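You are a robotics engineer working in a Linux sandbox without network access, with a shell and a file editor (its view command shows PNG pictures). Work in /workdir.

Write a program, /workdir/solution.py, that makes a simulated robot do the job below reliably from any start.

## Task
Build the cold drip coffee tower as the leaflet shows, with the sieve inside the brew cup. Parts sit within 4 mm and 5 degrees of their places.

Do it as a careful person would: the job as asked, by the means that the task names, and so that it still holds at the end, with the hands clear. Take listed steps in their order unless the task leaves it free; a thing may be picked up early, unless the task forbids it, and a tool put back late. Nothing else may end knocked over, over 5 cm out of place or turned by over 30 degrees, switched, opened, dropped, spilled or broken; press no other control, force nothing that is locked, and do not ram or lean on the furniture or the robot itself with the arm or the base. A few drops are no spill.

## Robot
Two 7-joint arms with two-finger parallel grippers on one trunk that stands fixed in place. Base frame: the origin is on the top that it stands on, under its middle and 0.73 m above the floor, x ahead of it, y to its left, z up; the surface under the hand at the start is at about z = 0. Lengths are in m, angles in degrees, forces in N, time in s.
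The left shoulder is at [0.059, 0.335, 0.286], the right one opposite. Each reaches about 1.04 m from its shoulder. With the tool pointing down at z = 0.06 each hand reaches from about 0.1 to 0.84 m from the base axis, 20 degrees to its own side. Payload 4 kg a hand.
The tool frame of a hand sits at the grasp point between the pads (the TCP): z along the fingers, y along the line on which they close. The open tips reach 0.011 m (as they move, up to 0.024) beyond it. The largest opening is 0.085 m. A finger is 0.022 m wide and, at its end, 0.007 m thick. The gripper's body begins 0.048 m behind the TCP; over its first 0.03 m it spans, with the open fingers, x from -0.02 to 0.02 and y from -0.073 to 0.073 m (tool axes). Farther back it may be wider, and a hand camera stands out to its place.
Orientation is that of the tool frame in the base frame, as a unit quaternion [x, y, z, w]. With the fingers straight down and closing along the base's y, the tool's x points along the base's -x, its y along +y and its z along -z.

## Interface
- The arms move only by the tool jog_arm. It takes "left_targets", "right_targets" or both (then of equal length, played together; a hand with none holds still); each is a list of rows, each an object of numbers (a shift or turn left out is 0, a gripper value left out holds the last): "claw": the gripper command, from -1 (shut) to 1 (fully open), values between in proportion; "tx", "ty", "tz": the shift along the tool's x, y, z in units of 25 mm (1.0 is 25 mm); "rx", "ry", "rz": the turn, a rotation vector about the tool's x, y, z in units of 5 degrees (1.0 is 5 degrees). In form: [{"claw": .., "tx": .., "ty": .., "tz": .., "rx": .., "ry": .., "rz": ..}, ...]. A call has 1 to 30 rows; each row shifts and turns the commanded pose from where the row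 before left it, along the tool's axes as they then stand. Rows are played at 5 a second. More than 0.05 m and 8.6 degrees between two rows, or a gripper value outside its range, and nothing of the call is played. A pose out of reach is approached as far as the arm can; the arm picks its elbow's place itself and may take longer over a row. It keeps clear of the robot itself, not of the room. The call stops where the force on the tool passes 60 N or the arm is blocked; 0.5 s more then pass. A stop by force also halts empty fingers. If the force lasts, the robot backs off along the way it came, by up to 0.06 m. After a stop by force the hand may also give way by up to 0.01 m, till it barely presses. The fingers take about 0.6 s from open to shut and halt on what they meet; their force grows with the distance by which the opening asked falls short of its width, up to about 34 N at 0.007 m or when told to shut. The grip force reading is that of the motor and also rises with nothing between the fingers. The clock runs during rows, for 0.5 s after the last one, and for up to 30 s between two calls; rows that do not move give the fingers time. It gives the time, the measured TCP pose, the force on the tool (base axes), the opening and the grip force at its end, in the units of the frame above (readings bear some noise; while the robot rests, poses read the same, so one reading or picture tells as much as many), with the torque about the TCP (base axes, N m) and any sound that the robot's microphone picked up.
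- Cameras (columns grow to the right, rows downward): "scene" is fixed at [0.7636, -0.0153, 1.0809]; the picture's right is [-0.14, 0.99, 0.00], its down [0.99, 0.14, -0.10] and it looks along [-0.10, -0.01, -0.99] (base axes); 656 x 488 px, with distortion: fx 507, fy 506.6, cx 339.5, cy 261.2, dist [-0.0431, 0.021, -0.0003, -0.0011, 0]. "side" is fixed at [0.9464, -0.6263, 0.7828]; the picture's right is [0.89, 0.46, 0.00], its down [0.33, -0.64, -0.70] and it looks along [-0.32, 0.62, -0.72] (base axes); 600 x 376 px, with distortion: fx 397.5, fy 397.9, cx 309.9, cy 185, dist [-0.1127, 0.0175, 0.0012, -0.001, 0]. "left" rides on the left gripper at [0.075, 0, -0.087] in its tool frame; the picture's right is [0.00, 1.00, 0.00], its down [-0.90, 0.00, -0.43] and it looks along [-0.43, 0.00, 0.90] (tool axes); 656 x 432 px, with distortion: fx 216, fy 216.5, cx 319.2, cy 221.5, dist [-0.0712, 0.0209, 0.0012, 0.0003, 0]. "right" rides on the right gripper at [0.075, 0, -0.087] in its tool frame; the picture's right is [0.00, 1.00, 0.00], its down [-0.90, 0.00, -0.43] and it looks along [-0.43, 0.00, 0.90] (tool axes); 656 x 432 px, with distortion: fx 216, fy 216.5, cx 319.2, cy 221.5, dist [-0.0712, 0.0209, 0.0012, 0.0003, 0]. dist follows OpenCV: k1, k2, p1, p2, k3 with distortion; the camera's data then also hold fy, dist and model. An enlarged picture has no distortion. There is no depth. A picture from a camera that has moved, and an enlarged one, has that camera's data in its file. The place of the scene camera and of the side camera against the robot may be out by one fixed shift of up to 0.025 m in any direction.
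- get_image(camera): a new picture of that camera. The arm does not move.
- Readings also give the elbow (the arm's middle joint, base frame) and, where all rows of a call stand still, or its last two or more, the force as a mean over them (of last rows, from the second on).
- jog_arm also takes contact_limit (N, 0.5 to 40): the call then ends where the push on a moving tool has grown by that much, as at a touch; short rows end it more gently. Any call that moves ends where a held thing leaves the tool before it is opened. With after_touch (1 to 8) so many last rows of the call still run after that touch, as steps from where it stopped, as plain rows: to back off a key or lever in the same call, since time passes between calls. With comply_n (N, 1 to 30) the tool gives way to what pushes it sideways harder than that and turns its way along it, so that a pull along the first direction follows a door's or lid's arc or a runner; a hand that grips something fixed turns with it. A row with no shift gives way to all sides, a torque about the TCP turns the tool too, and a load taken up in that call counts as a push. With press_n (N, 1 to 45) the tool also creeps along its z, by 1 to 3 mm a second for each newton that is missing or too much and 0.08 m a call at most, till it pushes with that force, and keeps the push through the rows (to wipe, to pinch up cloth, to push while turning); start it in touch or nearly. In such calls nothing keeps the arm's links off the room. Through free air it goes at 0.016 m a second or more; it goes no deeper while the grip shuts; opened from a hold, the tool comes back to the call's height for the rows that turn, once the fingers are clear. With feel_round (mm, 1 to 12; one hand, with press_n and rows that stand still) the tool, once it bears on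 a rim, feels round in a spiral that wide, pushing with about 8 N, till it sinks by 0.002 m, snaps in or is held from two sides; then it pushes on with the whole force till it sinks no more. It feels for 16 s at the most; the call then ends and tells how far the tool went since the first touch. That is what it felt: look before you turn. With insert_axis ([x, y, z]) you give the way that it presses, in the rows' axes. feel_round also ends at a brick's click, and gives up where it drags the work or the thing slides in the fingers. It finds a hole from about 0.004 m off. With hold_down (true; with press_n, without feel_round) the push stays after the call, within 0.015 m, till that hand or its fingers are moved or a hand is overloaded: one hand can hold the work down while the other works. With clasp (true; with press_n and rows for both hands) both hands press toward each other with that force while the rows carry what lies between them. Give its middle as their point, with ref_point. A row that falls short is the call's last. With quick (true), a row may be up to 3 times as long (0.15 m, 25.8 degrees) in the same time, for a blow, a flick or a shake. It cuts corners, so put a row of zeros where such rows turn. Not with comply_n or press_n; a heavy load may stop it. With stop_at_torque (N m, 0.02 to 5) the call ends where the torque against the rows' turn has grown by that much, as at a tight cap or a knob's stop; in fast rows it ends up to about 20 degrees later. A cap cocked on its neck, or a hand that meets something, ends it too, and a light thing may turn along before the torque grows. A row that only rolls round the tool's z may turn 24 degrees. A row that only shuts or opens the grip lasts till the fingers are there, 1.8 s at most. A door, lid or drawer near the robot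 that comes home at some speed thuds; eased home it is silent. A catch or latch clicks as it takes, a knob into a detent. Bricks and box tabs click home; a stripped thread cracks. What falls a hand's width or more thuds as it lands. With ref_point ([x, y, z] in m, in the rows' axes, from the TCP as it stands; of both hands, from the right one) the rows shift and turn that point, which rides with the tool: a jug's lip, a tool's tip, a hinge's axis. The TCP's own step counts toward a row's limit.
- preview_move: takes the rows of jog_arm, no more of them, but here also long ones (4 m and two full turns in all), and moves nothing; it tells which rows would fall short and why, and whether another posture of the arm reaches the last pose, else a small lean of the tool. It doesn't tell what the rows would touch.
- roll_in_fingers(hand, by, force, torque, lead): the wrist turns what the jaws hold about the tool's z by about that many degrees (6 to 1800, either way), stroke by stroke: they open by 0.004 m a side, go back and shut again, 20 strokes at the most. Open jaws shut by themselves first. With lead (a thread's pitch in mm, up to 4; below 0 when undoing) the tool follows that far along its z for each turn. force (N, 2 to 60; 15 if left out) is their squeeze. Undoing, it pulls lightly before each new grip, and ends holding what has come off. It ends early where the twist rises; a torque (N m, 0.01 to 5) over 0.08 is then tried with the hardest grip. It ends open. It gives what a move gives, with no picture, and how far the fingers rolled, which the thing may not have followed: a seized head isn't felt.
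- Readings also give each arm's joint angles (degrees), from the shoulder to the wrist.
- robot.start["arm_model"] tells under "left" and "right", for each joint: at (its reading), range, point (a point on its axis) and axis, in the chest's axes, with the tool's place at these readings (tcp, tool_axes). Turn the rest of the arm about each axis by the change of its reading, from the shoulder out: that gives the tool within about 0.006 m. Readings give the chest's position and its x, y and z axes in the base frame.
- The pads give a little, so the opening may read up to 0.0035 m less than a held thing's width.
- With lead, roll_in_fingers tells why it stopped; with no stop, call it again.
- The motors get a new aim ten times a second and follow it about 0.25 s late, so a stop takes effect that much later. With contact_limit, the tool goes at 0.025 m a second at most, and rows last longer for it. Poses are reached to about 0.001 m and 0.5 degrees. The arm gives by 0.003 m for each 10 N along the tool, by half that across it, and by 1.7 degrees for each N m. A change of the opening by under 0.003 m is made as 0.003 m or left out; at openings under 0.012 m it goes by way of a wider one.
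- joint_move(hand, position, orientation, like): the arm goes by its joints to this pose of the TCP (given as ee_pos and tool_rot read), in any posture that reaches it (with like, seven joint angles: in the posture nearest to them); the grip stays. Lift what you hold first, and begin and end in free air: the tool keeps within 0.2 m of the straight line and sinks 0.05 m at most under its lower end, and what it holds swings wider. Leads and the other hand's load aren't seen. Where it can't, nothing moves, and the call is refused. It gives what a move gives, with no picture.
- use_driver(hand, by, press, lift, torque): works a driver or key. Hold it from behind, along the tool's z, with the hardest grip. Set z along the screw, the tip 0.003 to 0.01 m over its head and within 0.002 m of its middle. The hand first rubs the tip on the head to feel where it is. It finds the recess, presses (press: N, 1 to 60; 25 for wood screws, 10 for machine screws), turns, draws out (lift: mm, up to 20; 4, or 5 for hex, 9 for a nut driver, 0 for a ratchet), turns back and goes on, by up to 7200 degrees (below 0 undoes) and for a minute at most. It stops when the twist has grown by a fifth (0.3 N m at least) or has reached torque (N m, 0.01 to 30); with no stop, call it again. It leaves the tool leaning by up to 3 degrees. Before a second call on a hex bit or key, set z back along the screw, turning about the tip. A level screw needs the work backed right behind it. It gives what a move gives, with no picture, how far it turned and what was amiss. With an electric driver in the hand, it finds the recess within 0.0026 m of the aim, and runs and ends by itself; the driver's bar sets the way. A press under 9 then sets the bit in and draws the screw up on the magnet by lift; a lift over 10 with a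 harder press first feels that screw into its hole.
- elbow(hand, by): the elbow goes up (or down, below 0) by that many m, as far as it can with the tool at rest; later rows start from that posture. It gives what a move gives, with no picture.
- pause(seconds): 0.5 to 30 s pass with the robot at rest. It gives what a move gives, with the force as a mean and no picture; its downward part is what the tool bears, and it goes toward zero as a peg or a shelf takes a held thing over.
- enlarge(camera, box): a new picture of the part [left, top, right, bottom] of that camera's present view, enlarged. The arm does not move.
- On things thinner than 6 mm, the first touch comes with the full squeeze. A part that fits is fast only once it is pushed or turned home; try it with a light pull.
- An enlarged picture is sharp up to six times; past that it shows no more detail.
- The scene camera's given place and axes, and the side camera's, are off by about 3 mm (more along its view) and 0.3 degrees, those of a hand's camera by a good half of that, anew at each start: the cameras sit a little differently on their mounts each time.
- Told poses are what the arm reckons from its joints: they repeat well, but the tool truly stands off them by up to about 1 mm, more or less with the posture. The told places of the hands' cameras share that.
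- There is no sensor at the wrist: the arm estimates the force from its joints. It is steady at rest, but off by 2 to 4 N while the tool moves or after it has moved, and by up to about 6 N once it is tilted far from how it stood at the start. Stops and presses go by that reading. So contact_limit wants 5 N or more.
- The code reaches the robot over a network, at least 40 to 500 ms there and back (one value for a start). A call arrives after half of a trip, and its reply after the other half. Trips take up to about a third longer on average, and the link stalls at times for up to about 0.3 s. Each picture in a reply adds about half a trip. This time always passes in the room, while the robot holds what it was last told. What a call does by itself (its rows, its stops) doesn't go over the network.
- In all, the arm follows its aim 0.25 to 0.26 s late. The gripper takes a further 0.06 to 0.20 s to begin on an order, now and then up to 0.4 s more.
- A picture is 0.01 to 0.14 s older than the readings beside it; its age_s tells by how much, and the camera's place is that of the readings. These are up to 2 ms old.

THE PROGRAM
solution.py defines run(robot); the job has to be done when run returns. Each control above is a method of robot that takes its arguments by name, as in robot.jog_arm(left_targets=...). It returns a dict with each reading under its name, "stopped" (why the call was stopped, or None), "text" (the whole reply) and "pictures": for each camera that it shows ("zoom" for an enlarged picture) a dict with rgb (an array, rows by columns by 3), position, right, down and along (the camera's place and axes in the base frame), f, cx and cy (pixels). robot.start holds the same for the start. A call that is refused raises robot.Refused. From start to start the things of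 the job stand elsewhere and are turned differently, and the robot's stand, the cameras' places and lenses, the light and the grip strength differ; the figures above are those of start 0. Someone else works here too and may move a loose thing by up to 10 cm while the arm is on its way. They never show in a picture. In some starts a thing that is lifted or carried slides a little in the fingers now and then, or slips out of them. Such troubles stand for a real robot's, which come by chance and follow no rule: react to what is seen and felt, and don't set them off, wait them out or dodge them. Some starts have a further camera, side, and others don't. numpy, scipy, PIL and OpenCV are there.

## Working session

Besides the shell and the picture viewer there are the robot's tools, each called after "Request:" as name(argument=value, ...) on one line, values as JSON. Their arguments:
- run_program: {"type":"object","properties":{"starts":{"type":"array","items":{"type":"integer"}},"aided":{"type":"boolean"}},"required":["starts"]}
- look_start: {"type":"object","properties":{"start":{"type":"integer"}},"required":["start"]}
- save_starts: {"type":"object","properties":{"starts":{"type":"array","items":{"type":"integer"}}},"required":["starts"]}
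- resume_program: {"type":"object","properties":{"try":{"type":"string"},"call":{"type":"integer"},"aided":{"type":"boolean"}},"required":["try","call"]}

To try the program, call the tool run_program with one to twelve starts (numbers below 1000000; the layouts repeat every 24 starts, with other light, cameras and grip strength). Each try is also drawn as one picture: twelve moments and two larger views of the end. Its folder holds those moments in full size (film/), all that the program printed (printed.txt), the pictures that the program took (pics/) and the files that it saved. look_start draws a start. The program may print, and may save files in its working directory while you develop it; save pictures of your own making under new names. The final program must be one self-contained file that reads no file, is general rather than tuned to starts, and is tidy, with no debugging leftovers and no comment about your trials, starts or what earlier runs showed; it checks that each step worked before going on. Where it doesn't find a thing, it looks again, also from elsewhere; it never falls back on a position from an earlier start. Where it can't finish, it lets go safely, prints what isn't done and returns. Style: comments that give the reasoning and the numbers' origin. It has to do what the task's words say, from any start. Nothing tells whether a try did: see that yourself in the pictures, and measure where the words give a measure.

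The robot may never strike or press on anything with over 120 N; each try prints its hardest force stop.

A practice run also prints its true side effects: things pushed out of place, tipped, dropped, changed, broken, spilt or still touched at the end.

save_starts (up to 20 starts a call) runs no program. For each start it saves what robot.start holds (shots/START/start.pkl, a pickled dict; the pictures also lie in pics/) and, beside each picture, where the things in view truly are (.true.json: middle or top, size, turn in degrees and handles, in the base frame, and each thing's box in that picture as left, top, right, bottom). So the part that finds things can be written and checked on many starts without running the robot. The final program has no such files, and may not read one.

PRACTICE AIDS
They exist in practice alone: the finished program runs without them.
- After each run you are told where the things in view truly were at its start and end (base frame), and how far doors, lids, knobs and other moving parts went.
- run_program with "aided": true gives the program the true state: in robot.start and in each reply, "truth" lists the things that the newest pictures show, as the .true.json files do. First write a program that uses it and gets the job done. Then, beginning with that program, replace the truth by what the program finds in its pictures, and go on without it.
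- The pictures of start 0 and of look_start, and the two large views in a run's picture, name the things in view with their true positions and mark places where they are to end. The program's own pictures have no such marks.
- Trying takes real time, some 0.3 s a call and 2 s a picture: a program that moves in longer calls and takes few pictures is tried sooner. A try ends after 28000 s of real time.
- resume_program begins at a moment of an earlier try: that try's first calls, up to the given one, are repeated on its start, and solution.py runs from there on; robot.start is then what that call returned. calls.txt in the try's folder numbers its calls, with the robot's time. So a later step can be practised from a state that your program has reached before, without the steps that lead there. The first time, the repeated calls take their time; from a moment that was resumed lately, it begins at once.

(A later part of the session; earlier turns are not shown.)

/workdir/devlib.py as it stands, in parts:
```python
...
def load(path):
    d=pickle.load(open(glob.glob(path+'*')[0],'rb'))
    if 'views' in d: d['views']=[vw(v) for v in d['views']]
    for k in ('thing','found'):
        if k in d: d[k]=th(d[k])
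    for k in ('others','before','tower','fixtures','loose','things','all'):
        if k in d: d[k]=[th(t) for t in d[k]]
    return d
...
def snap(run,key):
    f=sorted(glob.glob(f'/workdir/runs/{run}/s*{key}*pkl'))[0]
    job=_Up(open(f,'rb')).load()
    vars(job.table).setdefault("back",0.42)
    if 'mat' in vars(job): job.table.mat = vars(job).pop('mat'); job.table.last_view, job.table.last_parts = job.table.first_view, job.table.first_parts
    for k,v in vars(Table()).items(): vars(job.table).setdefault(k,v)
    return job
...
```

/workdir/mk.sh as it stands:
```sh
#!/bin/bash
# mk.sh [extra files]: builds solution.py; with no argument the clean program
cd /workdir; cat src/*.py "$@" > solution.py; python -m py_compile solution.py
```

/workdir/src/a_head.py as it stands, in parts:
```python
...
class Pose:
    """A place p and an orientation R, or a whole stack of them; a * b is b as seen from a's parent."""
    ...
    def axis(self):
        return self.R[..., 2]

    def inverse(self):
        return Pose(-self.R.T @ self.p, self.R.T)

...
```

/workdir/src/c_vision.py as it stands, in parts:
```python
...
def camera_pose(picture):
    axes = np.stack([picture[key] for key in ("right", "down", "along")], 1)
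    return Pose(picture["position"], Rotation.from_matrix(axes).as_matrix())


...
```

```bash
cd /workdir && cat t63.py | head -30; ./mk.sh; awk 'length>128' solution.py; python -m pyflakes solution.py 2>&1 | head; python - <<'E'
import ast,re,collections
s=open('/workdir/solution.py').read(); t=ast.parse(s)
names=[n.name for n in ast.walk(t) if isinstance(n,(ast.FunctionDef,ast.ClassDef))]+[x.id for n in t.body if isinstance(n,ast.Assign) for g in n.targets for x in ast.walk(g) if isinstance(x,ast.Name)]
print('unused',[n for n in names if len(re.findall(r'\b'+n+r'\b',s))<2 and not n.startswith('__')])
attrs=set(re.findall(r'self\.(\w+)',s)); print('attrs once',[a for a in attrs if len(re.findall(r'\.'+a+r'\b',s))<2])
E
(time OMP_NUM_THREADS=1 timeout 560 python t63.py) 2>&1 | tail -15
```

```text
# the first finding of all parts, on the enlarged scene pictures of earlier tries
import os; os.environ['OMP_NUM_THREADS']=os.environ['OPENBLAS_NUM_THREADS']='1'
from devlib import *
cv2.setNumThreads(1)
def one(run):
    n=int(run.split('start')[1]); cam=blank('scene'); V=[]
    for f in sorted(glob.glob(f'runs/{run}/pics/*_zoom.json'))[:6]:
        if json.load(open(f))['position'][2]<0.8: break
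        V.append(zoom(run,int(os.path.basename(f)[:3]),cam))
    if len(V)<4: return None
    T=Table(); cam.mat,pts=find_mat(V[0]); T.mat=np.percentile(pts,(0.5,99.5),axis=0); V=V[1:]
    base=T.find_standing(BASE,V,LIKELY); T.begin(Thing(BASE,base.pose.raised_to(MAT))); T.gather(V)
    truth=[t for t in json.load(open(f'shots/{n%24}/pics/000_scene.true.json'))['things'] if t['name'] in TRUE]
    errs=[min(((np.array(x['centre'])-t.middle)[:2] for x in truth if TRUE[x['name']] is t.shape),key=norm,default=np.zeros(2)) for t in T.loose]
    off=np.median(errs,0)
    res=[(t.shape.name,likeness([best_view(V,t.middle)],t,T.things(t)),norm(e-off)) for t,e in zip(T.loose,errs)]
    miss=[s.name for s in T.missing() if not (s is RESERVOIR and n%24 in (0,4,11))]
    wrong=[(r[0],round(r[2]*1000)) for r in res if r[2]>0.012]
    if miss or wrong: print(run,n%24,'missing',miss,'wrong',wrong,flush=True)
    return n,res
if __name__=='__main__':
    runs={}
    for r in sorted(os.listdir('runs')):
        if int(r[:3])>=25 and os.path.exists(f'runs/{r}/pics/000_scene.png'): runs.setdefault(r.split('start')[1],r)
    import multiprocessing as mp
    R=[r for r in mp.Pool(2).map(one,list(runs.values()),1) if r]; print(len(R),'starts')
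    for s in dict.fromkeys(x[0] for n,r in R for x in r):
        X=sorted((x[1],n) for n,r in R for x in r if x[0]==s)
        print('%-11s'%s,np.percentile([x[0] for x in X],(5,25,50)).round(2),' '.join('%d:%.2f'%(n,v) for v,n in X[:5]))
python3.13: No module named pyflakes
unused []
attrs once ['fit', 'get_ready', 'make_room', 'seek', 'next_step', 'insert', 'put', 'guesses', 'outlooks', 'audit', 'nearest_edges', 'shove', 'check_load', 'pushes', 'pick_up_reservoir', 'check_neighbours', 'lower', 'dropped_in']

real	9m20.012s
user	0m0.392s
sys	0m0.073s
```

```bash
cd /workdir && pkill -f t63.py; cp -r src old/src_056 && ./mk.sh && cp solution.py old/final_d.py && md5sum solution.py
```

```text
e497132391fb557db35bf5fa05b64144  solution.py
```

Request:
run_program(starts=[309,310,311,312,313,314])

```text
start 309: the program ran to its end; ended at 1125 s after 641 calls; force stops 0; side effects: none; picture: runs/056_start309/film.png
truly, at the start (base frame, m): long post middle [0.695, -0.275, 0.085], turned 90.0 degrees; short post middle [0.695, 0.225, 0.058], turned 90.0 degrees; long post middle [0.695, -0.335, 0.085], turned 90.0 degrees; short post middle [0.695, 0.285, 0.058], turned 90.0 degrees; long post middle [0.695, -0.395, 0.085], turned 90.0 degrees; short post middle [0.695, 0.345, 0.058], turned 90.0 degrees; wooden ring middle [0.525, -0.345, 0.023], turned 90.0 degrees; wooden ring middle [0.525, 0.295, 0.023], turned 90.0 degrees; small carafe middle [0.488, -0.185, 0.049], turned -22.0 degrees; steel brew cup middle [0.604, -0.176, 0.038], turned 45.0 degrees; coffee sieve middle [0.676, -0.031, 0.03], turned 118.0 degrees; white drip dish middle [0.615, 0.155, 0.019], turned -54.0 degrees; blue water reservoir middle [0.48, 0.14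, 0.061], turned 90.0 degrees; reservoir lid middle [0.721, 0.15, 0.018], turned 46.0 degrees; brass valve rod middle [0.704, 0.026, 0.057], turned 90.0 degrees; tower base middle [0.55, -0.025, 0.021], turned 90.0 degrees
truly, at the end (base frame, m): long post middle [0.587, 0.027, 0.091], turned 122.0 degrees; short post middle [0.695, 0.225, 0.058], turned 90.0 degrees; long post middle [0.586, -0.077, 0.09], turned 83.0 degrees; short post middle [0.695, 0.285, 0.058], turned 90.0 degrees; long post middle [0.488, -0.026, 0.09], turned 127.0 degrees; short post middle [0.695, 0.345, 0.058], turned 90.0 degrees; wooden ring middle [0.563, -0.025, 0.155], turned 89.0 degrees; wooden ring middle [0.525, 0.295, 0.023], turned 90.0 degrees; small carafe middle [0.551, -0.026, 0.069], turned -11.0 degrees; steel brew cup middle [0.565, -0.024, 0.158], turned 88.0 degrees; coffee sieve middle [0.625, -0.374, 0.03], turned 146.0 degrees; white drip dish middle [0.615, 0.155, 0.019], turned -54.0 degrees; blue water reservoir middle [0.48, 0.14, 0.061], turned 90.0 degrees; reservoir lid middle [0.721, 0.15, 0.018], turned 46.0 degrees; brass valve rod middle [0.704, 0.026, 0.057], turned 90.0 degrees; coffee tower leaflet middle [0.246, -0.202, 0.133], turned 91.0 degrees
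Trouble: the carafe has just been moved.
Trouble: the hand met something on its way to the sieve.
Trouble: the hand met something on its way to the sieve.
Trouble: the hand met something on its way to the sieve.
Trouble: the hand met something on its way to the sieve.
Trouble: the hand met something on its way to the sieve.
Trouble: the hand met something on its way to the sieve.
Trouble: the hand met something on its way to the sieve.
Trouble: the hand met something on its way to the sieve.
Trouble: the hand met something on its way to the sieve.
Trouble: the hand met something on its way to the sieve.
Trouble: the hand met something on its way to the sieve.
Trouble: the hand met something on its way to the sieve.
Trouble: the tower is not where it was seen.
Trouble: the tower has come apart.
Not in place: carafe, long post, long post, long post, ring, cup, sieve, dish, short post, short post, short post, ring, reservoir, lid, rod.

start 310: the program ran to its end; ended at 1373 s after 754 calls; force stops 0; side effects: none; picture: runs/056_start310/film.png
truly, at the start (base frame, m): long post middle [0.695, -0.275, 0.085], turned 90.0 degrees; short post middle [0.695, 0.225, 0.058], turned 90.0 degrees; long post middle [0.695, -0.335, 0.085], turned 90.0 degrees; short post middle [0.695, 0.285, 0.058], turned 90.0 degrees; long post middle [0.695, -0.395, 0.085], turned 90.0 degrees; short post middle [0.695, 0.345, 0.058], turned 90.0 degrees; wooden ring middle [0.525, -0.345, 0.023], turned 90.0 degrees; wooden ring middle [0.525, 0.295, 0.023], turned 90.0 degrees; small carafe middle [0.493, -0.163, 0.049], turned 7.0 degrees; steel brew cup middle [0.589, -0.165, 0.038], turned -105.0 degrees; coffee sieve middle [0.691, -0.052, 0.03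], turned -115.0 degrees; white drip dish middle [0.573, 0.157, 0.019], turned -175.0 degrees; blue water reservoir middle [0.48, 0.14, 0.061], turned 90.0 degrees; reservoir lid middle [0.679, 0.092, 0.018], turned -81.0 degrees; brass valve rod middle [0.704, 0.026, 0.057], turned 90.0 degrees; coffee tower leaflet middle [0.268, -0.211, 0.133], turned 83.0 degrees
truly, at the end (base frame, m): long post middle [0.58, 0.026, 0.09], turned 117.0 degrees; short post middle [0.579, -0.077, 0.202], turned 27.0 degrees; long post middle [0.58, -0.077, 0.09], turned 83.0 degrees; short post middle [0.49, -0.025, 0.202], turned -173.0 degrees; long post middle [0.49, -0.025, 0.09], turned 127.0 degrees; short post middle [0.58, 0.026, 0.202], turned 90.0 degrees; wooden ring middle [0.55, -0.025, 0.148], turned 90.0 degrees; wooden ring middle [0.549, -0.026, 0.242], turned 90.0 degrees; small carafe middle [0.551, -0.025, 0.069], turned 14.0 degrees; steel brew cup middle [0.549, -0.025, 0.15], turned -8.0 degrees; coffee sieve middle [0.549, -0.026, 0.146], turned -93.0 degrees; white drip dish middle [0.549, -0.025, 0.184], turned 169.0 degrees; blue water reservoir middle [0.548, -0.026, 0.269], turned 135.0 degrees; reservoir lid middle [0.548, -0.025, 0.324], turned -58.0 degrees; brass valve rod middle [0.548, -0.025, 0.302], turned 112.0 degrees; coffee tower leaflet middle [0.268, -0.211, 0.133], turned 83.0 degrees
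Trouble: the short post slipped out of the fingers.
The tower is built.

start 311: the program ran to its end; ended at 1104 s after 718 calls; force stops 0; side effects: none; picture: runs/056_start311/film.png
truly, at the start (base frame, m): long post middle [0.695, -0.275, 0.085], turned 90.0 degrees; short post middle [0.695, 0.225, 0.058], turned 90.0 degrees; long post middle [0.695, -0.335, 0.085], turned 90.0 degrees; short post middle [0.695, 0.285, 0.058], turned 90.0 degrees; long post middle [0.695, -0.395, 0.085], turned 90.0 degrees; short post middle [0.695, 0.345, 0.058], turned 90.0 degrees; wooden ring middle [0.525, -0.345, 0.023], turned 90.0 degrees; wooden ring middle [0.525, 0.295, 0.023], turned 90.0 degrees; small carafe middle [0.471, -0.169, 0.049], turned 143.0 degrees; steel brew cup middle [0.564, -0.193, 0.038], turned 4.0 degrees; coffee sieve middle [0.692, -0.129, 0.03], turned -36.0 degrees; white drip dish middle [0.576, 0.134, 0.019], turned 62.0 degrees; blue water reservoir middle [0.48, 0.14, 0.061], turned 90.0 degrees; reservoir lid middle [0.735, 0.139, 0.018], turned -84.0 degrees; brass valve rod middle [0.704, 0.026, 0.057], turned 90.0 degrees; coffee tower leaflet middle [0.257, -0.146, 0.133], turned 99.0 degrees
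truly, at the end (base frame, m): long post middle [0.49, -0.025, 0.09], turned 112.0 degrees; short post middle [0.49, -0.025, 0.202], turned 61.0 degrees; long post middle [0.58, 0.027, 0.09], turned 90.0 degrees; short post middle [0.58, 0.027, 0.202], turned 98.0 degrees; long post middle [0.58, -0.077, 0.09], turned 158.0 degrees; short post middle [0.58, -0.077, 0.202], turned 82.0 degrees; wooden ring middle [0.55, -0.025, 0.148], turned 90.0 degrees; wooden ring middle [0.549, -0.025, 0.242], turned 90.0 degrees; small carafe middle [0.549, -0.025, 0.069], turned 158.0 degrees; steel brew cup middle [0.55, -0.025, 0.15], turned 26.0 degrees; coffee sieve middle [0.549, -0.025, 0.146], turned -33.0 degrees; white drip dish middle [0.549, -0.025, 0.184], turned 69.0 degrees; blue water reservoir middle [0.548, -0.025, 0.269], turned 23.0 degrees; reservoir lid middle [0.548, -0.024, 0.324], turned -131.0 degrees; brass valve rod middle [0.548, -0.024, 0.302], turned 112.0 degrees
The tower is built.

start 312: the program ran to its end; ended at 1191 s after 770 calls; force stops 0; side effects: none; picture: runs/056_start312/film.png
truly, at the start (base frame, m): long post middle [0.695, -0.275, 0.085], turned 90.0 degrees; short post middle [0.695, 0.225, 0.058], turned 90.0 degrees; long post middle [0.695, -0.335, 0.085], turned 90.0 degrees; short post middle [0.695, 0.285, 0.058], turned 90.0 degrees; long post middle [0.695, -0.395, 0.085], turned 90.0 degrees; short post middle [0.695, 0.345, 0.058], turned 90.0 degrees; wooden ring middle [0.525, -0.345, 0.023], turned 90.0 degrees; wooden ring middle [0.525, 0.295, 0.023], turned 90.0 degrees; small carafe middle [0.498, -0.217, 0.049], turned 110.0 degrees; steel brew cup middle [0.59, -0.19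, 0.038], turned 90.0 degrees; coffee sieve middle [0.675, -0.218, 0.03], turned -175.0 degrees; white drip dish middle [0.616, 0.116, 0.019], turned -119.0 degrees; blue water reservoir middle [0.567, 0.088, 0.041], turned 167.0 degrees; reservoir lid middle [0.719, 0.133, 0.018], turned -106.0 degrees; brass valve rod middle [0.704, 0.026, 0.057], turned 90.0 degrees; tower base middle [0.55, -0.025, 0.021], turned 90.0 degrees
truly, at the end (base frame, m): long post middle [0.58, 0.026, 0.09], turned 120.0 degrees; short post middle [0.58, 0.027, 0.202], turned 104.0 degrees; long post middle [0.58, -0.077, 0.09], turned 142.0 degrees; short post middle [0.49, -0.025, 0.202], turned 52.0 degrees; long post middle [0.49, -0.025, 0.09], turned 129.0 degrees; short post middle [0.58, -0.077, 0.202], turned 83.0 degrees; wooden ring middle [0.55, -0.025, 0.148], turned 90.0 degrees; wooden ring middle [0.551, -0.025, 0.242], turned 90.0 degrees; small carafe middle [0.55, -0.025, 0.069], turned 132.0 degrees; steel brew cup middle [0.55, -0.025, 0.15], turned 113.0 degrees; coffee sieve middle [0.549, -0.025, 0.146], turned -166.0 degrees; white drip dish middle [0.55, -0.026, 0.184], turned 159.0 degrees; blue water reservoir middle [0.55, -0.026, 0.269], turned -163.0 degrees; reservoir lid middle [0.55, -0.026, 0.324], turned -101.0 degrees; brass valve rod middle [0.551, -0.026, 0.302], turned 112.0 degrees
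Trouble: the sieve has just been moved.
The tower is built.

start 313: the program ran to its end; ended at 1481 s after 762 calls; force stops 0; side effects: none; picture: runs/056_start313/film.png
truly, at the start (base frame, m): long post middle [0.695, -0.175, 0.085], turned 90.0 degrees; short post middle [0.695, 0.325, 0.058], turned 90.0 degrees; long post middle [0.695, -0.235, 0.085], turned 90.0 degrees; short post middle [0.695, 0.385, 0.058], turned 90.0 degrees; long post middle [0.695, -0.295, 0.085], turned 90.0 degrees; short post middle [0.695, 0.445, 0.058], turned 90.0 degrees; wooden ring middle [0.525, -0.245, 0.023], turned 90.0 degrees; wooden ring middle [0.525, 0.395, 0.023], turned 90.0 degrees; small carafe middle [0.48, -0.09, 0.049], turned 90.0 degrees; steel brew cup middle [0.579, -0.115, 0.038], turned 107.0 degrees; coffee sieve middle [0.734, 0.023, 0.03], turned 29.0 degrees; white drip dish middle [0.584, 0.213, 0.019], turned 15.0 degrees; blue water reservoir middle [0.48, 0.24, 0.061], turned 90.0 degrees; reservoir lid middle [0.725, 0.26, 0.018], turned -142.0 degrees; brass valve rod middle [0.704, 0.126, 0.057], turned 90.0 degrees; coffee tower leaflet middle [0.233, -0.049, 0.133], turned 98.0 degrees
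truly, at the end (base frame, m): long post middle [0.58, 0.023, 0.09], turned 83.0 degrees; short post middle [0.49, 0.076, 0.202], turned 60.0 degrees; long post middle [0.49, 0.075, 0.09], turned 118.0 degrees; short post middle [0.58, 0.127, 0.202], turned 29.0 degrees; long post middle [0.58, 0.127, 0.09], turned 97.0 degrees; short post middle [0.58, 0.023, 0.202], turned 22.0 degrees; wooden ring middle [0.55, 0.075, 0.242], turned 89.0 degrees; wooden ring middle [0.55, 0.075, 0.148], turned -30.0 degrees; small carafe middle [0.55, 0.075, 0.069], turned 97.0 degrees; steel brew cup middle [0.55, 0.075, 0.15], turned 142.0 degrees; coffee sieve middle [0.551, 0.075, 0.146], turned 26.0 degrees; white drip dish middle [0.55, 0.075, 0.184], turned 30.0 degrees; blue water reservoir middle [0.549, 0.076, 0.269], turned 29.0 degrees; reservoir lid middle [0.549, 0.076, 0.324], turned -164.0 degrees; brass valve rod middle [0.549, 0.075, 0.302], turned 136.0 degrees
Trouble: the cup slipped out of the fingers.
The tower is built.

start 314: the program ran to its end; ended at 1111 s after 745 calls; force stops 0; side effects: none; picture: runs/056_start314/film.png
truly, at the start (base frame, m): long post middle [0.695, -0.275, 0.085], turned 90.0 degrees; short post middle [0.695, 0.225, 0.058], turned 90.0 degrees; long post middle [0.695, -0.335, 0.085], turned 90.0 degrees; short post middle [0.695, 0.285, 0.058], turned 90.0 degrees; long post middle [0.695, -0.395, 0.085], turned 90.0 degrees; short post middle [0.695, 0.345, 0.058], turned 90.0 degrees; wooden ring middle [0.525, -0.345, 0.023], turned 90.0 degrees; wooden ring middle [0.525, 0.295, 0.023], turned 90.0 degrees; small carafe middle [0.488, -0.211, 0.049], turned -97.0 degrees; steel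 brew cup middle [0.59, -0.19, 0.038], turned 90.0 degrees; coffee sieve middle [0.663, -0.195, 0.03], turned 110.0 degrees; white drip dish middle [0.59, 0.14, 0.019], turned 90.0 degrees; blue water reservoir middle [0.48, 0.14, 0.061], turned 90.0 degrees; reservoir lid middle [0.721, 0.108, 0.018], turned 110.0 degrees; brass valve rod middle [0.704, 0.026, 0.057], turned 90.0 degrees; coffee tower leaflet middle [0.253, -0.243, 0.133], turned 87.0 degrees
truly, at the end (base frame, m): long post middle [0.49, -0.025, 0.09], turned 113.0 degrees; short post middle [0.58, 0.027, 0.202], turned 37.0 degrees; long post middle [0.58, -0.077, 0.09], turned 83.0 degrees; short post middle [0.49, -0.025, 0.202], turned 60.0 degrees; long post middle [0.58, 0.027, 0.09], turned 128.0 degrees; short post middle [0.58, -0.077, 0.202], turned 83.0 degrees; wooden ring middle [0.55, -0.025, 0.148], turned 90.0 degrees; wooden ring middle [0.55, -0.025, 0.242], turned 90.0 degrees; small carafe middle [0.55, -0.025, 0.069], turned -83.0 degrees; steel brew cup middle [0.549, -0.025, 0.15], turned 93.0 degrees; coffee sieve middle [0.55, -0.025, 0.146], turned 132.0 degrees; white drip dish middle [0.549, -0.025, 0.184], turned 76.0 degrees; blue water reservoir middle [0.55, -0.024, 0.269], turned 23.0 degrees; reservoir lid middle [0.551, -0.024, 0.324], turned 117.0 degrees; brass valve rod middle [0.55, -0.025, 0.302], turned 120.0 degrees; coffee tower leaflet middle [0.253, -0.243, 0.133], turned 87.0 degrees
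Trouble: the cup slipped out of the fingers.
The tower is built.
```

View /workdir/runs/056_start309/film.png

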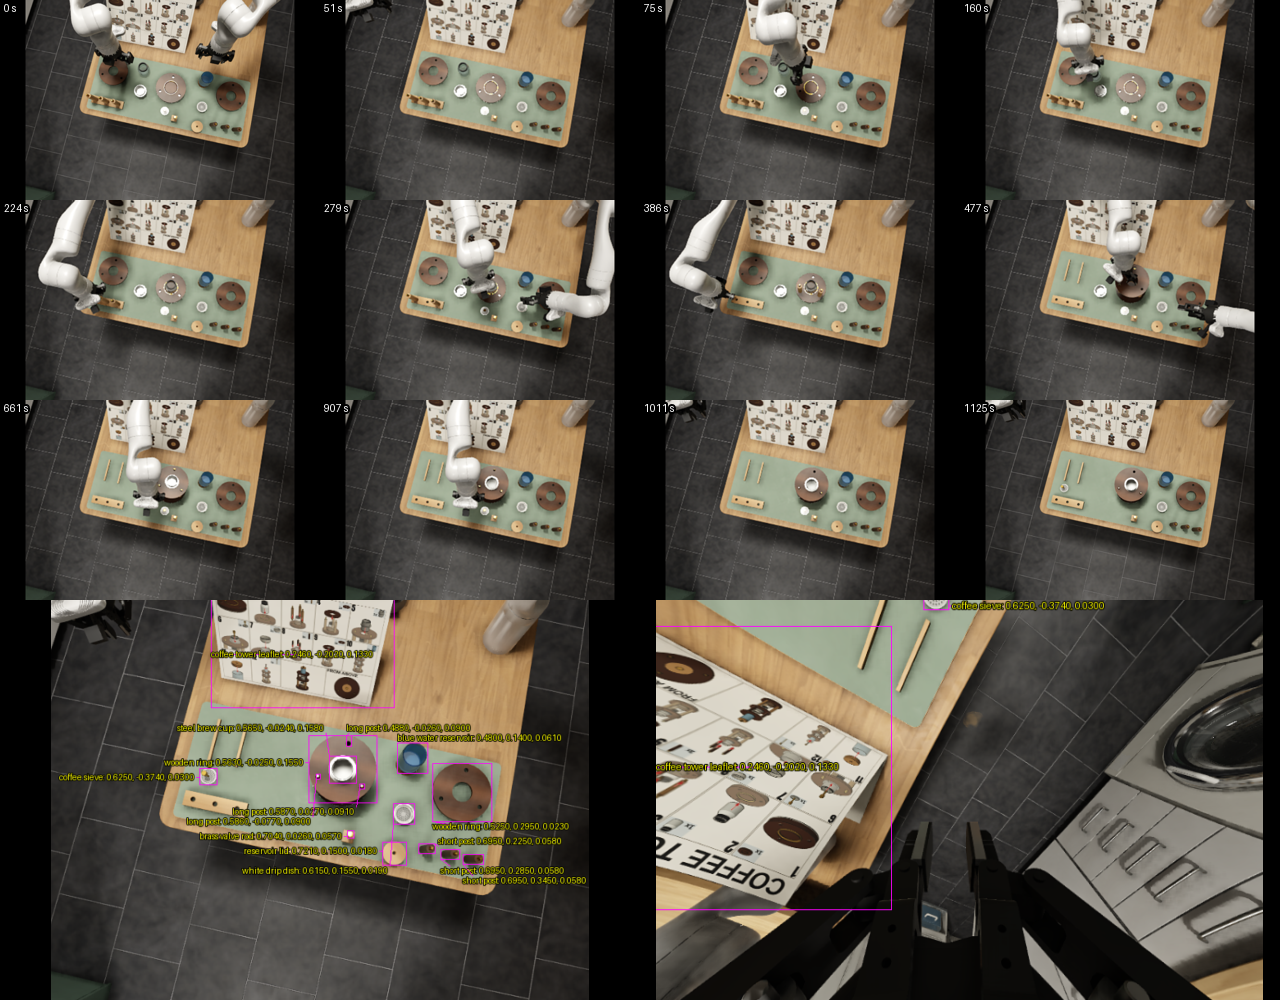

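```bash
cd /workdir; ls runs/056_start309 | head; wc -l runs/056_start309/calls.txt; grep -n -i "contact_limit\|stopped" runs/056_start309/calls.txt | cut -c1-220 | sed -n 10,40p; sed -n 330,345p runs/056_start309/calls.txt | cut -c1-250
```

```text
calls.txt
film
film.png
pics
printed.txt
solution.py
641 runs/056_start309/calls.txt
330 597.9 s jog_arm
331 598.2 s enlarge
332 599.0 s enlarge
333 601.5 s jog_arm
334 602.7 s jog_arm
335 603.9 s jog_arm
336 604.2 s enlarge
337 607.3 s jog_arm
338 609.9 s jog_arm
339 612.0 s jog_arm
340 616.1 s jog_arm
341 616.4 s enlarge
342 616.9 s enlarge
343 617.3 s enlarge
344 617.8 s enlarge
345 618.2 s enlarge
```

```bash
cd /workdir && ls runs/056_start309/film; ls runs/056_start309/pics | wc -l; cat > t76.py <<'E'
from devlib import *
run='056_start309'
calls=[l.split() for l in open(f'runs/{run}/calls.txt')]
en=[c for c in calls if c[3]=='enlarge']
fs=sorted(glob.glob(f'runs/{run}/pics/*_zoom.json')); print(len(en),len(fs))
mount=Pose((0.075,0,-0.087),np.array([[0,1,0],[-0.9,0,-0.43],[-0.43,0,0.9]]).T/ [1,np.hypot(.9,.43),np.hypot(.9,.43)])
job=snap('055_start266','step6'); mount=job.arms[1].mount
for c,f in zip(en,fs):
    if 590<float(c[1])<1130:
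        p=json.load(open(f))
        if p['position'][2]>0.8: continue
        eye=camera_pose({k:np.array(v) for k,v in p.items() if k in('position','right','down','along')})
        t=eye*mount.inverse(); print(c[0],c[1],os.path.basename(f),'tool',(t.p*1000).round(),'axis',t.axis.round(2),'x',t.R[:,0].round(2))
E
python t76.py | awk 'NR<=8 || NR>36'
```

```text
00_0s.png
01_51s.png
02_75s.png
03_160s.png
04_224s.png
05_279s.png
06_386s.png
07_477s.png
08_661s.png
09_907s.png
10_1011s.png
11_1125s.png
518
255 255Traceback (most recent call last):
  File "/workdir/t76.py", line 7, in <module>
    job=snap('055_start266','step6'); mount=job.arms[1].mount
  File "/workdir/devlib.py", line 91, in snap
    f=sorted(glob.glob(f'/workdir/runs/{run}/s*{key}*pkl'))[0]
      ~~~~~~~~~~~~~~~~~~~~~~~~~~~~~~~~~~~~~~~~~~~~~~~~~~~~~^^^
IndexError: list index out of range
```

```bash
cd /workdir && md5sum solution.py old/final_*.py && wc -l src/*.py solution.py && ls runs | tail -12 && cat mk.sh && cat t76.py
```

```text
e497132391fb557db35bf5fa05b64144  solution.py
ca3452d19679cfbd54a8ace86a405d1f  old/final_a.py
e4dde3b7e1672606578945470a8ace19  old/final_b.py
84eba1f646e6c60ec686d95e7b247cb7  old/final_c.py
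e497132391fb557db35bf5fa05b64144  old/final_d.py
   144 src/a_head.py
   204 src/b_shapes.py
   419 src/c_vision.py
   228 src/d_arm.py
   275 src/e_table.py
   294 src/f_plan.py
   624 src/g_job.py
  2188 solution.py
  4376 total
055_start265
055_start266
055_start269
055_start274
055_start279
055_start283
056_start309
056_start310
056_start311
056_start312
056_start313
056_start314
#!/bin/bash
# mk.sh [extra files]: builds solution.py; with no argument the clean program
cd /workdir; cat src/*.py "$@" > solution.py; python -m py_compile solution.py
from devlib import *
run='056_start309'
calls=[l.split() for l in open(f'runs/{run}/calls.txt')]
en=[c for c in calls if c[3]=='enlarge']
fs=sorted(glob.glob(f'runs/{run}/pics/*_zoom.json')); print(len(en),len(fs))
mount=Pose((0.075,0,-0.087),np.array([[0,1,0],[-0.9,0,-0.43],[-0.43,0,0.9]]).T/ [1,np.hypot(.9,.43),np.hypot(.9,.43)])
job=snap('055_start266','step6'); mount=job.arms[1].mount
for c,f in zip(en,fs):
    if 590<float(c[1])<1130:
        p=json.load(open(f))
        if p['position'][2]>0.8: continue
        eye=camera_pose({k:np.array(v) for k,v in p.items() if k in('position','right','down','along')})
        t=eye*mount.inverse(); print(c[0],c[1],os.path.basename(f),'tool',(t.p*1000).round(),'axis',t.axis.round(2),'x',t.R[:,0].round(2))
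```

```bash
cd /workdir && ls runs/056_start309 runs/056_start309/film && cat runs/056_start309/printed.txt | head -80
```

```text
runs/056_start309:
calls.txt
film
film.png
pics
printed.txt
solution.py

runs/056_start309/film:
00_0s.png
01_51s.png
02_75s.png
03_160s.png
04_224s.png
05_279s.png
06_386s.png
07_477s.png
08_661s.png
09_907s.png
10_1011s.png
11_1125s.png
Trouble: the carafe has just been moved.
Trouble: the hand met something on its way to the sieve.
Trouble: the hand met something on its way to the sieve.
Trouble: the hand met something on its way to the sieve.
Trouble: the hand met something on its way to the sieve.
Trouble: the hand met something on its way to the sieve.
Trouble: the hand met something on its way to the sieve.
Trouble: the hand met something on its way to the sieve.
Trouble: the hand met something on its way to the sieve.
Trouble: the hand met something on its way to the sieve.
Trouble: the hand met something on its way to the sieve.
Trouble: the hand met something on its way to the sieve.
Trouble: the hand met something on its way to the sieve.
Trouble: the tower is not where it was seen.
Trouble: the tower has come apart.
Not in place: carafe, long post, long post, long post, ring, cup, sieve, dish, short post, short post, short post, ring, reservoir, lid, rod.
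```

```bash
cd /workdir && sed -i "s/('055_start266','step6')/('048_start275','step6')/" t76.py && python t76.py 2>&1 | head -80; awk '$2>560 && $2<720' runs/056_start309/calls.txt | cut -c1-220 | head -90
```

```text
255 255
327 592.6 367_zoom.json tool [ 664. -102.  169.] axis [ 0.14  0.02 -0.99] x [0.98 0.13 0.14]
331 598.2 371_zoom.json tool [663. -31. 148.] axis [ 0.14  0.02 -0.99] x [0.98 0.13 0.14]
332 599.0 372_zoom.json tool [663. -31. 148.] axis [ 0.14  0.02 -0.99] x [0.98 0.13 0.14]
336 604.2 376_zoom.json tool [671. -30. 111.] axis [ 0.14  0.02 -0.99] x [0.98 0.13 0.14]
349 627.6 390_zoom.json tool [ 664. -102.  170.] axis [ 0.14  0.02 -0.99] x [0.98 0.13 0.14]
353 633.3 394_zoom.json tool [664. -32. 150.] axis [ 0.13  0.02 -0.99] x [0.98 0.12 0.14]
354 634.0 395_zoom.json tool [664. -32. 150.] axis [ 0.13  0.02 -0.99] x [0.98 0.12 0.14]
358 639.2 399_zoom.json tool [671. -31. 110.] axis [ 0.14  0.03 -0.99] x [0.98 0.13 0.14]
371 662.7 413_zoom.json tool [ 664. -102.  171.] axis [ 0.14  0.02 -0.99] x [0.98 0.13 0.14]
375 668.4 417_zoom.json tool [664. -32. 149.] axis [ 0.14  0.02 -0.99] x [0.98 0.13 0.14]
376 669.2 418_zoom.json tool [664. -32. 150.] axis [ 0.14  0.02 -0.99] x [0.98 0.13 0.14]
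380 674.4 422_zoom.json tool [671. -32. 110.] axis [ 0.14  0.03 -0.99] x [0.98 0.13 0.14]
393 698.7 436_zoom.json tool [ 663. -103.  170.] axis [ 0.13  0.02 -0.99] x [0.98 0.12 0.14]
397 704.4 440_zoom.json tool [664. -31. 150.] axis [ 0.14  0.02 -0.99] x [0.98 0.13 0.14]
401 709.7 444_zoom.json tool [671. -30. 110.] axis [ 0.14  0.02 -0.99] x [0.98 0.13 0.14]
414 734.8 458_zoom.json tool [ 663. -101.  170.] axis [ 0.14  0.01 -0.99] x [ 0.99 -0.01  0.14]
418 740.4 462_zoom.json tool [664. -31. 150.] axis [ 0.14  0.01 -0.99] x [ 0.99 -0.    0.14]
422 745.8 466_zoom.json tool [671. -29. 110.] axis [ 0.14  0.01 -0.99] x [ 0.99 -0.    0.14]
435 769.9 479_zoom.json tool [ 664. -102.  170.] axis [ 0.14  0.02 -0.99] x [0.98 0.13 0.14]
439 775.7 484_zoom.json tool [663. -32. 150.] axis [ 0.14  0.02 -0.99] x [0.98 0.12 0.14]
443 781.1 488_zoom.json tool [670. -30. 111.] axis [ 0.14  0.02 -0.99] x [0.98 0.13 0.14]
456 804.9 501_zoom.json tool [ 663. -101.  169.] axis [ 0.14  0.   -0.99] x [0.99 0.   0.14]
460 810.7 505_zoom.json tool [663. -30. 149.] axis [ 0.14  0.   -0.99] x [0.99 0.   0.14]
462 813.7 507_zoom.json tool [671. -30. 111.] axis [ 0.14  0.   -0.99] x [0.99 0.   0.14]
475 837.8 521_zoom.json tool [ 663. -101.  171.] axis [ 0.14  0.01 -0.99] x [ 0.99 -0.    0.14]
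479 843.5 525_zoom.json tool [663. -30. 150.] axis [ 0.14  0.   -0.99] x [ 0.99 -0.    0.14]
482 847.6 528_zoom.json tool [670. -29. 110.] axis [ 0.14 -0.   -0.99] x [ 0.99 -0.    0.14]
495 873.7 542_zoom.json tool [ 663. -101.  171.] axis [ 0.14  0.01 -0.99] x [0.98 0.13 0.14]
499 879.5 546_zoom.json tool [664. -31. 150.] axis [ 0.14  0.02 -0.99] x [0.98 0.13 0.14]
503 885.1 550_zoom.json tool [670. -31. 109.] axis [ 0.13  0.02 -0.99] x [0.98 0.13 0.13]
516 908.5 564_zoom.json tool [ 663. -103.  170.] axis [ 0.14  0.02 -0.99] x [0.98 0.13 0.14]
520 914.1 568_zoom.json tool [664. -32. 149.] axis [ 0.14  0.02 -0.99] x [0.98 0.13 0.14]
524 919.5 572_zoom.json tool [670. -30. 111.] axis [ 0.13  0.02 -0.99] x [0.98 0.13 0.14]
537 943.3 585_zoom.json tool [ 664. -102.  170.] axis [ 0.14  0.02 -0.99] x [0.98 0.12 0.14]
541 949.0 589_zoom.json tool [663. -32. 151.] axis [ 0.13  0.02 -0.99] x [0.98 0.13 0.14]
545 954.4 593_zoom.json tool [670. -30. 110.] axis [ 0.14  0.01 -0.99] x [0.98 0.12 0.14]
558 979.0 607_zoom.json tool [ 663. -100.  170.] axis [ 0.14  0.01 -0.99] x [ 0.99 -0.    0.14]
562 984.6 611_zoom.json tool [665. -30. 150.] axis [ 0.14  0.01 -0.99] x [ 0.99 -0.    0.14]
566 990.0 615_zoom.json tool [671. -30. 110.] axis [ 0.13  0.01 -0.99] x [ 0.99 -0.    0.13]
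578 1015.4 628_zoom.json tool [675. -99. 181.] axis [-0.  0. -1.] x [ 0.99  0.14 -0.  ]
582 1020.3 632_zoom.json tool [678. -31. 161.] axis [ 0. -0. -1.] x [0.99 0.14 0.  ]
584 1023.3 634_zoom.json tool [680. -29. 122.] axis [-0.  0. -1.] x [0.99 0.13 0.  ]
595 1049.0 645_zoom.json tool [563. -22. 273.] axis [ 0.    0.01 -1.  ] x [0.72 0.7  0.01]
596 1049.5 646_zoom.json tool [364.  97. 339.] axis [ 0.14 -0.56 -0.81] x [-0.24  0.78 -0.58]
600 1055.5 650_zoom.json tool [568. -21. 250.] axis [-0.01  0.01 -1.  ] x [ 0.72  0.7  -0.01]
601 1056.0 651_zoom.json tool [364.  97. 339.] axis [ 0.14 -0.56 -0.81] x [-0.24  0.78 -0.58]
605 1061.8 655_zoom.json tool [568. -26. 251.] axis [ 0.11  0.09 -0.99] x [0.71 0.69 0.14]
606 1062.2 656_zoom.json tool [364.  97. 339.] axis [ 0.14 -0.56 -0.81] x [-0.24  0.78 -0.58]
610 1068.0 661_zoom.json tool [562. -30. 251.] axis [ 0.22  0.17 -0.96] x [0.69 0.67 0.28]
611 1068.4 662_zoom.json tool [364.  97. 339.] axis [ 0.14 -0.56 -0.81] x [-0.24  0.78 -0.58]
613 1071.0 664_zoom.json tool [560. -33. 250.] axis [ 0.28  0.25 -0.93] x [0.67 0.64 0.38]
614 1071.5 665_zoom.json tool [364.  97. 339.] axis [ 0.14 -0.56 -0.81] x [-0.24  0.78 -0.58]
616 1075.1 667_zoom.json tool [559. -34. 260.] axis [ 0.28  0.25 -0.93] x [0.67 0.64 0.37]
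617 1075.5 668_zoom.json tool [364.  97. 339.] axis [ 0.14 -0.56 -0.81] x [-0.24  0.78 -0.58]
621 1081.3 672_zoom.json tool [560. -30. 250.] axis [ 0.37  0.33 -0.87] x [0.63 0.6  0.5 ]
622 1081.7 673_zoom.json tool [364.  97. 339.] axis [ 0.14 -0.56 -0.81] x [-0.24  0.78 -0.58]
632 1100.9 683_zoom.json tool [577. 248. 215.] axis [-0.13 -0.43 -0.89] x [ 0.87  0.38 -0.31]
308 561.2 s jog_arm
309 561.5 s enlarge
310 562.0 s enlarge
311 564.1 s jog_arm
312 565.3 s jog_arm
313 567.9 s jog_arm
314 570.3 s jog_arm
315 570.6 s enlarge
316 571.0 s enlarge
317 576.3 s jog_arm
318 580.2 s jog_arm
319 580.5 s enlarge
320 581.0 s enlarge
321 581.4 s enlarge
322 581.9 s enlarge
323 582.3 s enlarge
324 587.1 s jog_arm
325 591.1 s jog_arm
326 592.3 s jog_arm
327 592.6 s enlarge
328 594.0 s jog_arm
329 595.9 s jog_arm
330 597.9 s jog_arm
331 598.2 s enlarge
332 599.0 s enlarge
333 601.5 s jog_arm
334 602.7 s jog_arm
335 603.9 s jog_arm
336 604.2 s enlarge
337 607.3 s jog_arm
338 609.9 s jog_arm
339 612.0 s jog_arm
340 616.1 s jog_arm
341 616.4 s enlarge
342 616.9 s enlarge
343 617.3 s enlarge
344 617.8 s enlarge
345 618.2 s enlarge
346 622.1 s jog_arm
347 626.2 s jog_arm
348 627.4 s jog_arm
349 627.6 s enlarge
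350 629.0 s jog_arm
351 631.0 s jog_arm
352 633.0 s jog_arm
353 633.3 s enlarge
354 634.0 s enlarge
355 636.6 s jog_arm
356 637.8 s jog_arm
357 638.9 s jog_arm
358 639.2 s enlarge
359 642.3 s jog_arm
360 644.9 s jog_arm
361 646.9 s jog_arm
362 651.1 s jog_arm
363 651.4 s enlarge
364 651.9 s enlarge
365 652.3 s enlarge
366 652.7 s enlarge
367 653.2 s enlarge
368 657.2 s jog_arm
369 661.3 s jog_arm
370 662.5 s jog_arm
371 662.7 s enlarge
372 664.1 s jog_arm
373 666.1 s jog_arm
374 668.1 s jog_arm
375 668.4 s enlarge
376 669.2 s enlarge
377 671.7 s jog_arm
378 672.9 s jog_arm
379 674.1 s jog_arm
380 674.4 s enlarge
381 677.7 s jog_arm
382 680.3 s jog_arm
383 682.3 s jog_arm
384 686.5 s jog_arm
385 686.8 s enlarge
386 687.2 s enlarge
387 687.6 s enlarge
388 688.1 s enlarge
389 688.5 s enlarge
390 693.2 s jog_arm
391 697.2 s jog_arm
392 698.4 s jog_arm
393 698.7 s enlarge
394 700.1 s jog_arm
395 702.1 s jog_arm
396 704.1 s jog_arm
397 704.4 s enlarge
```

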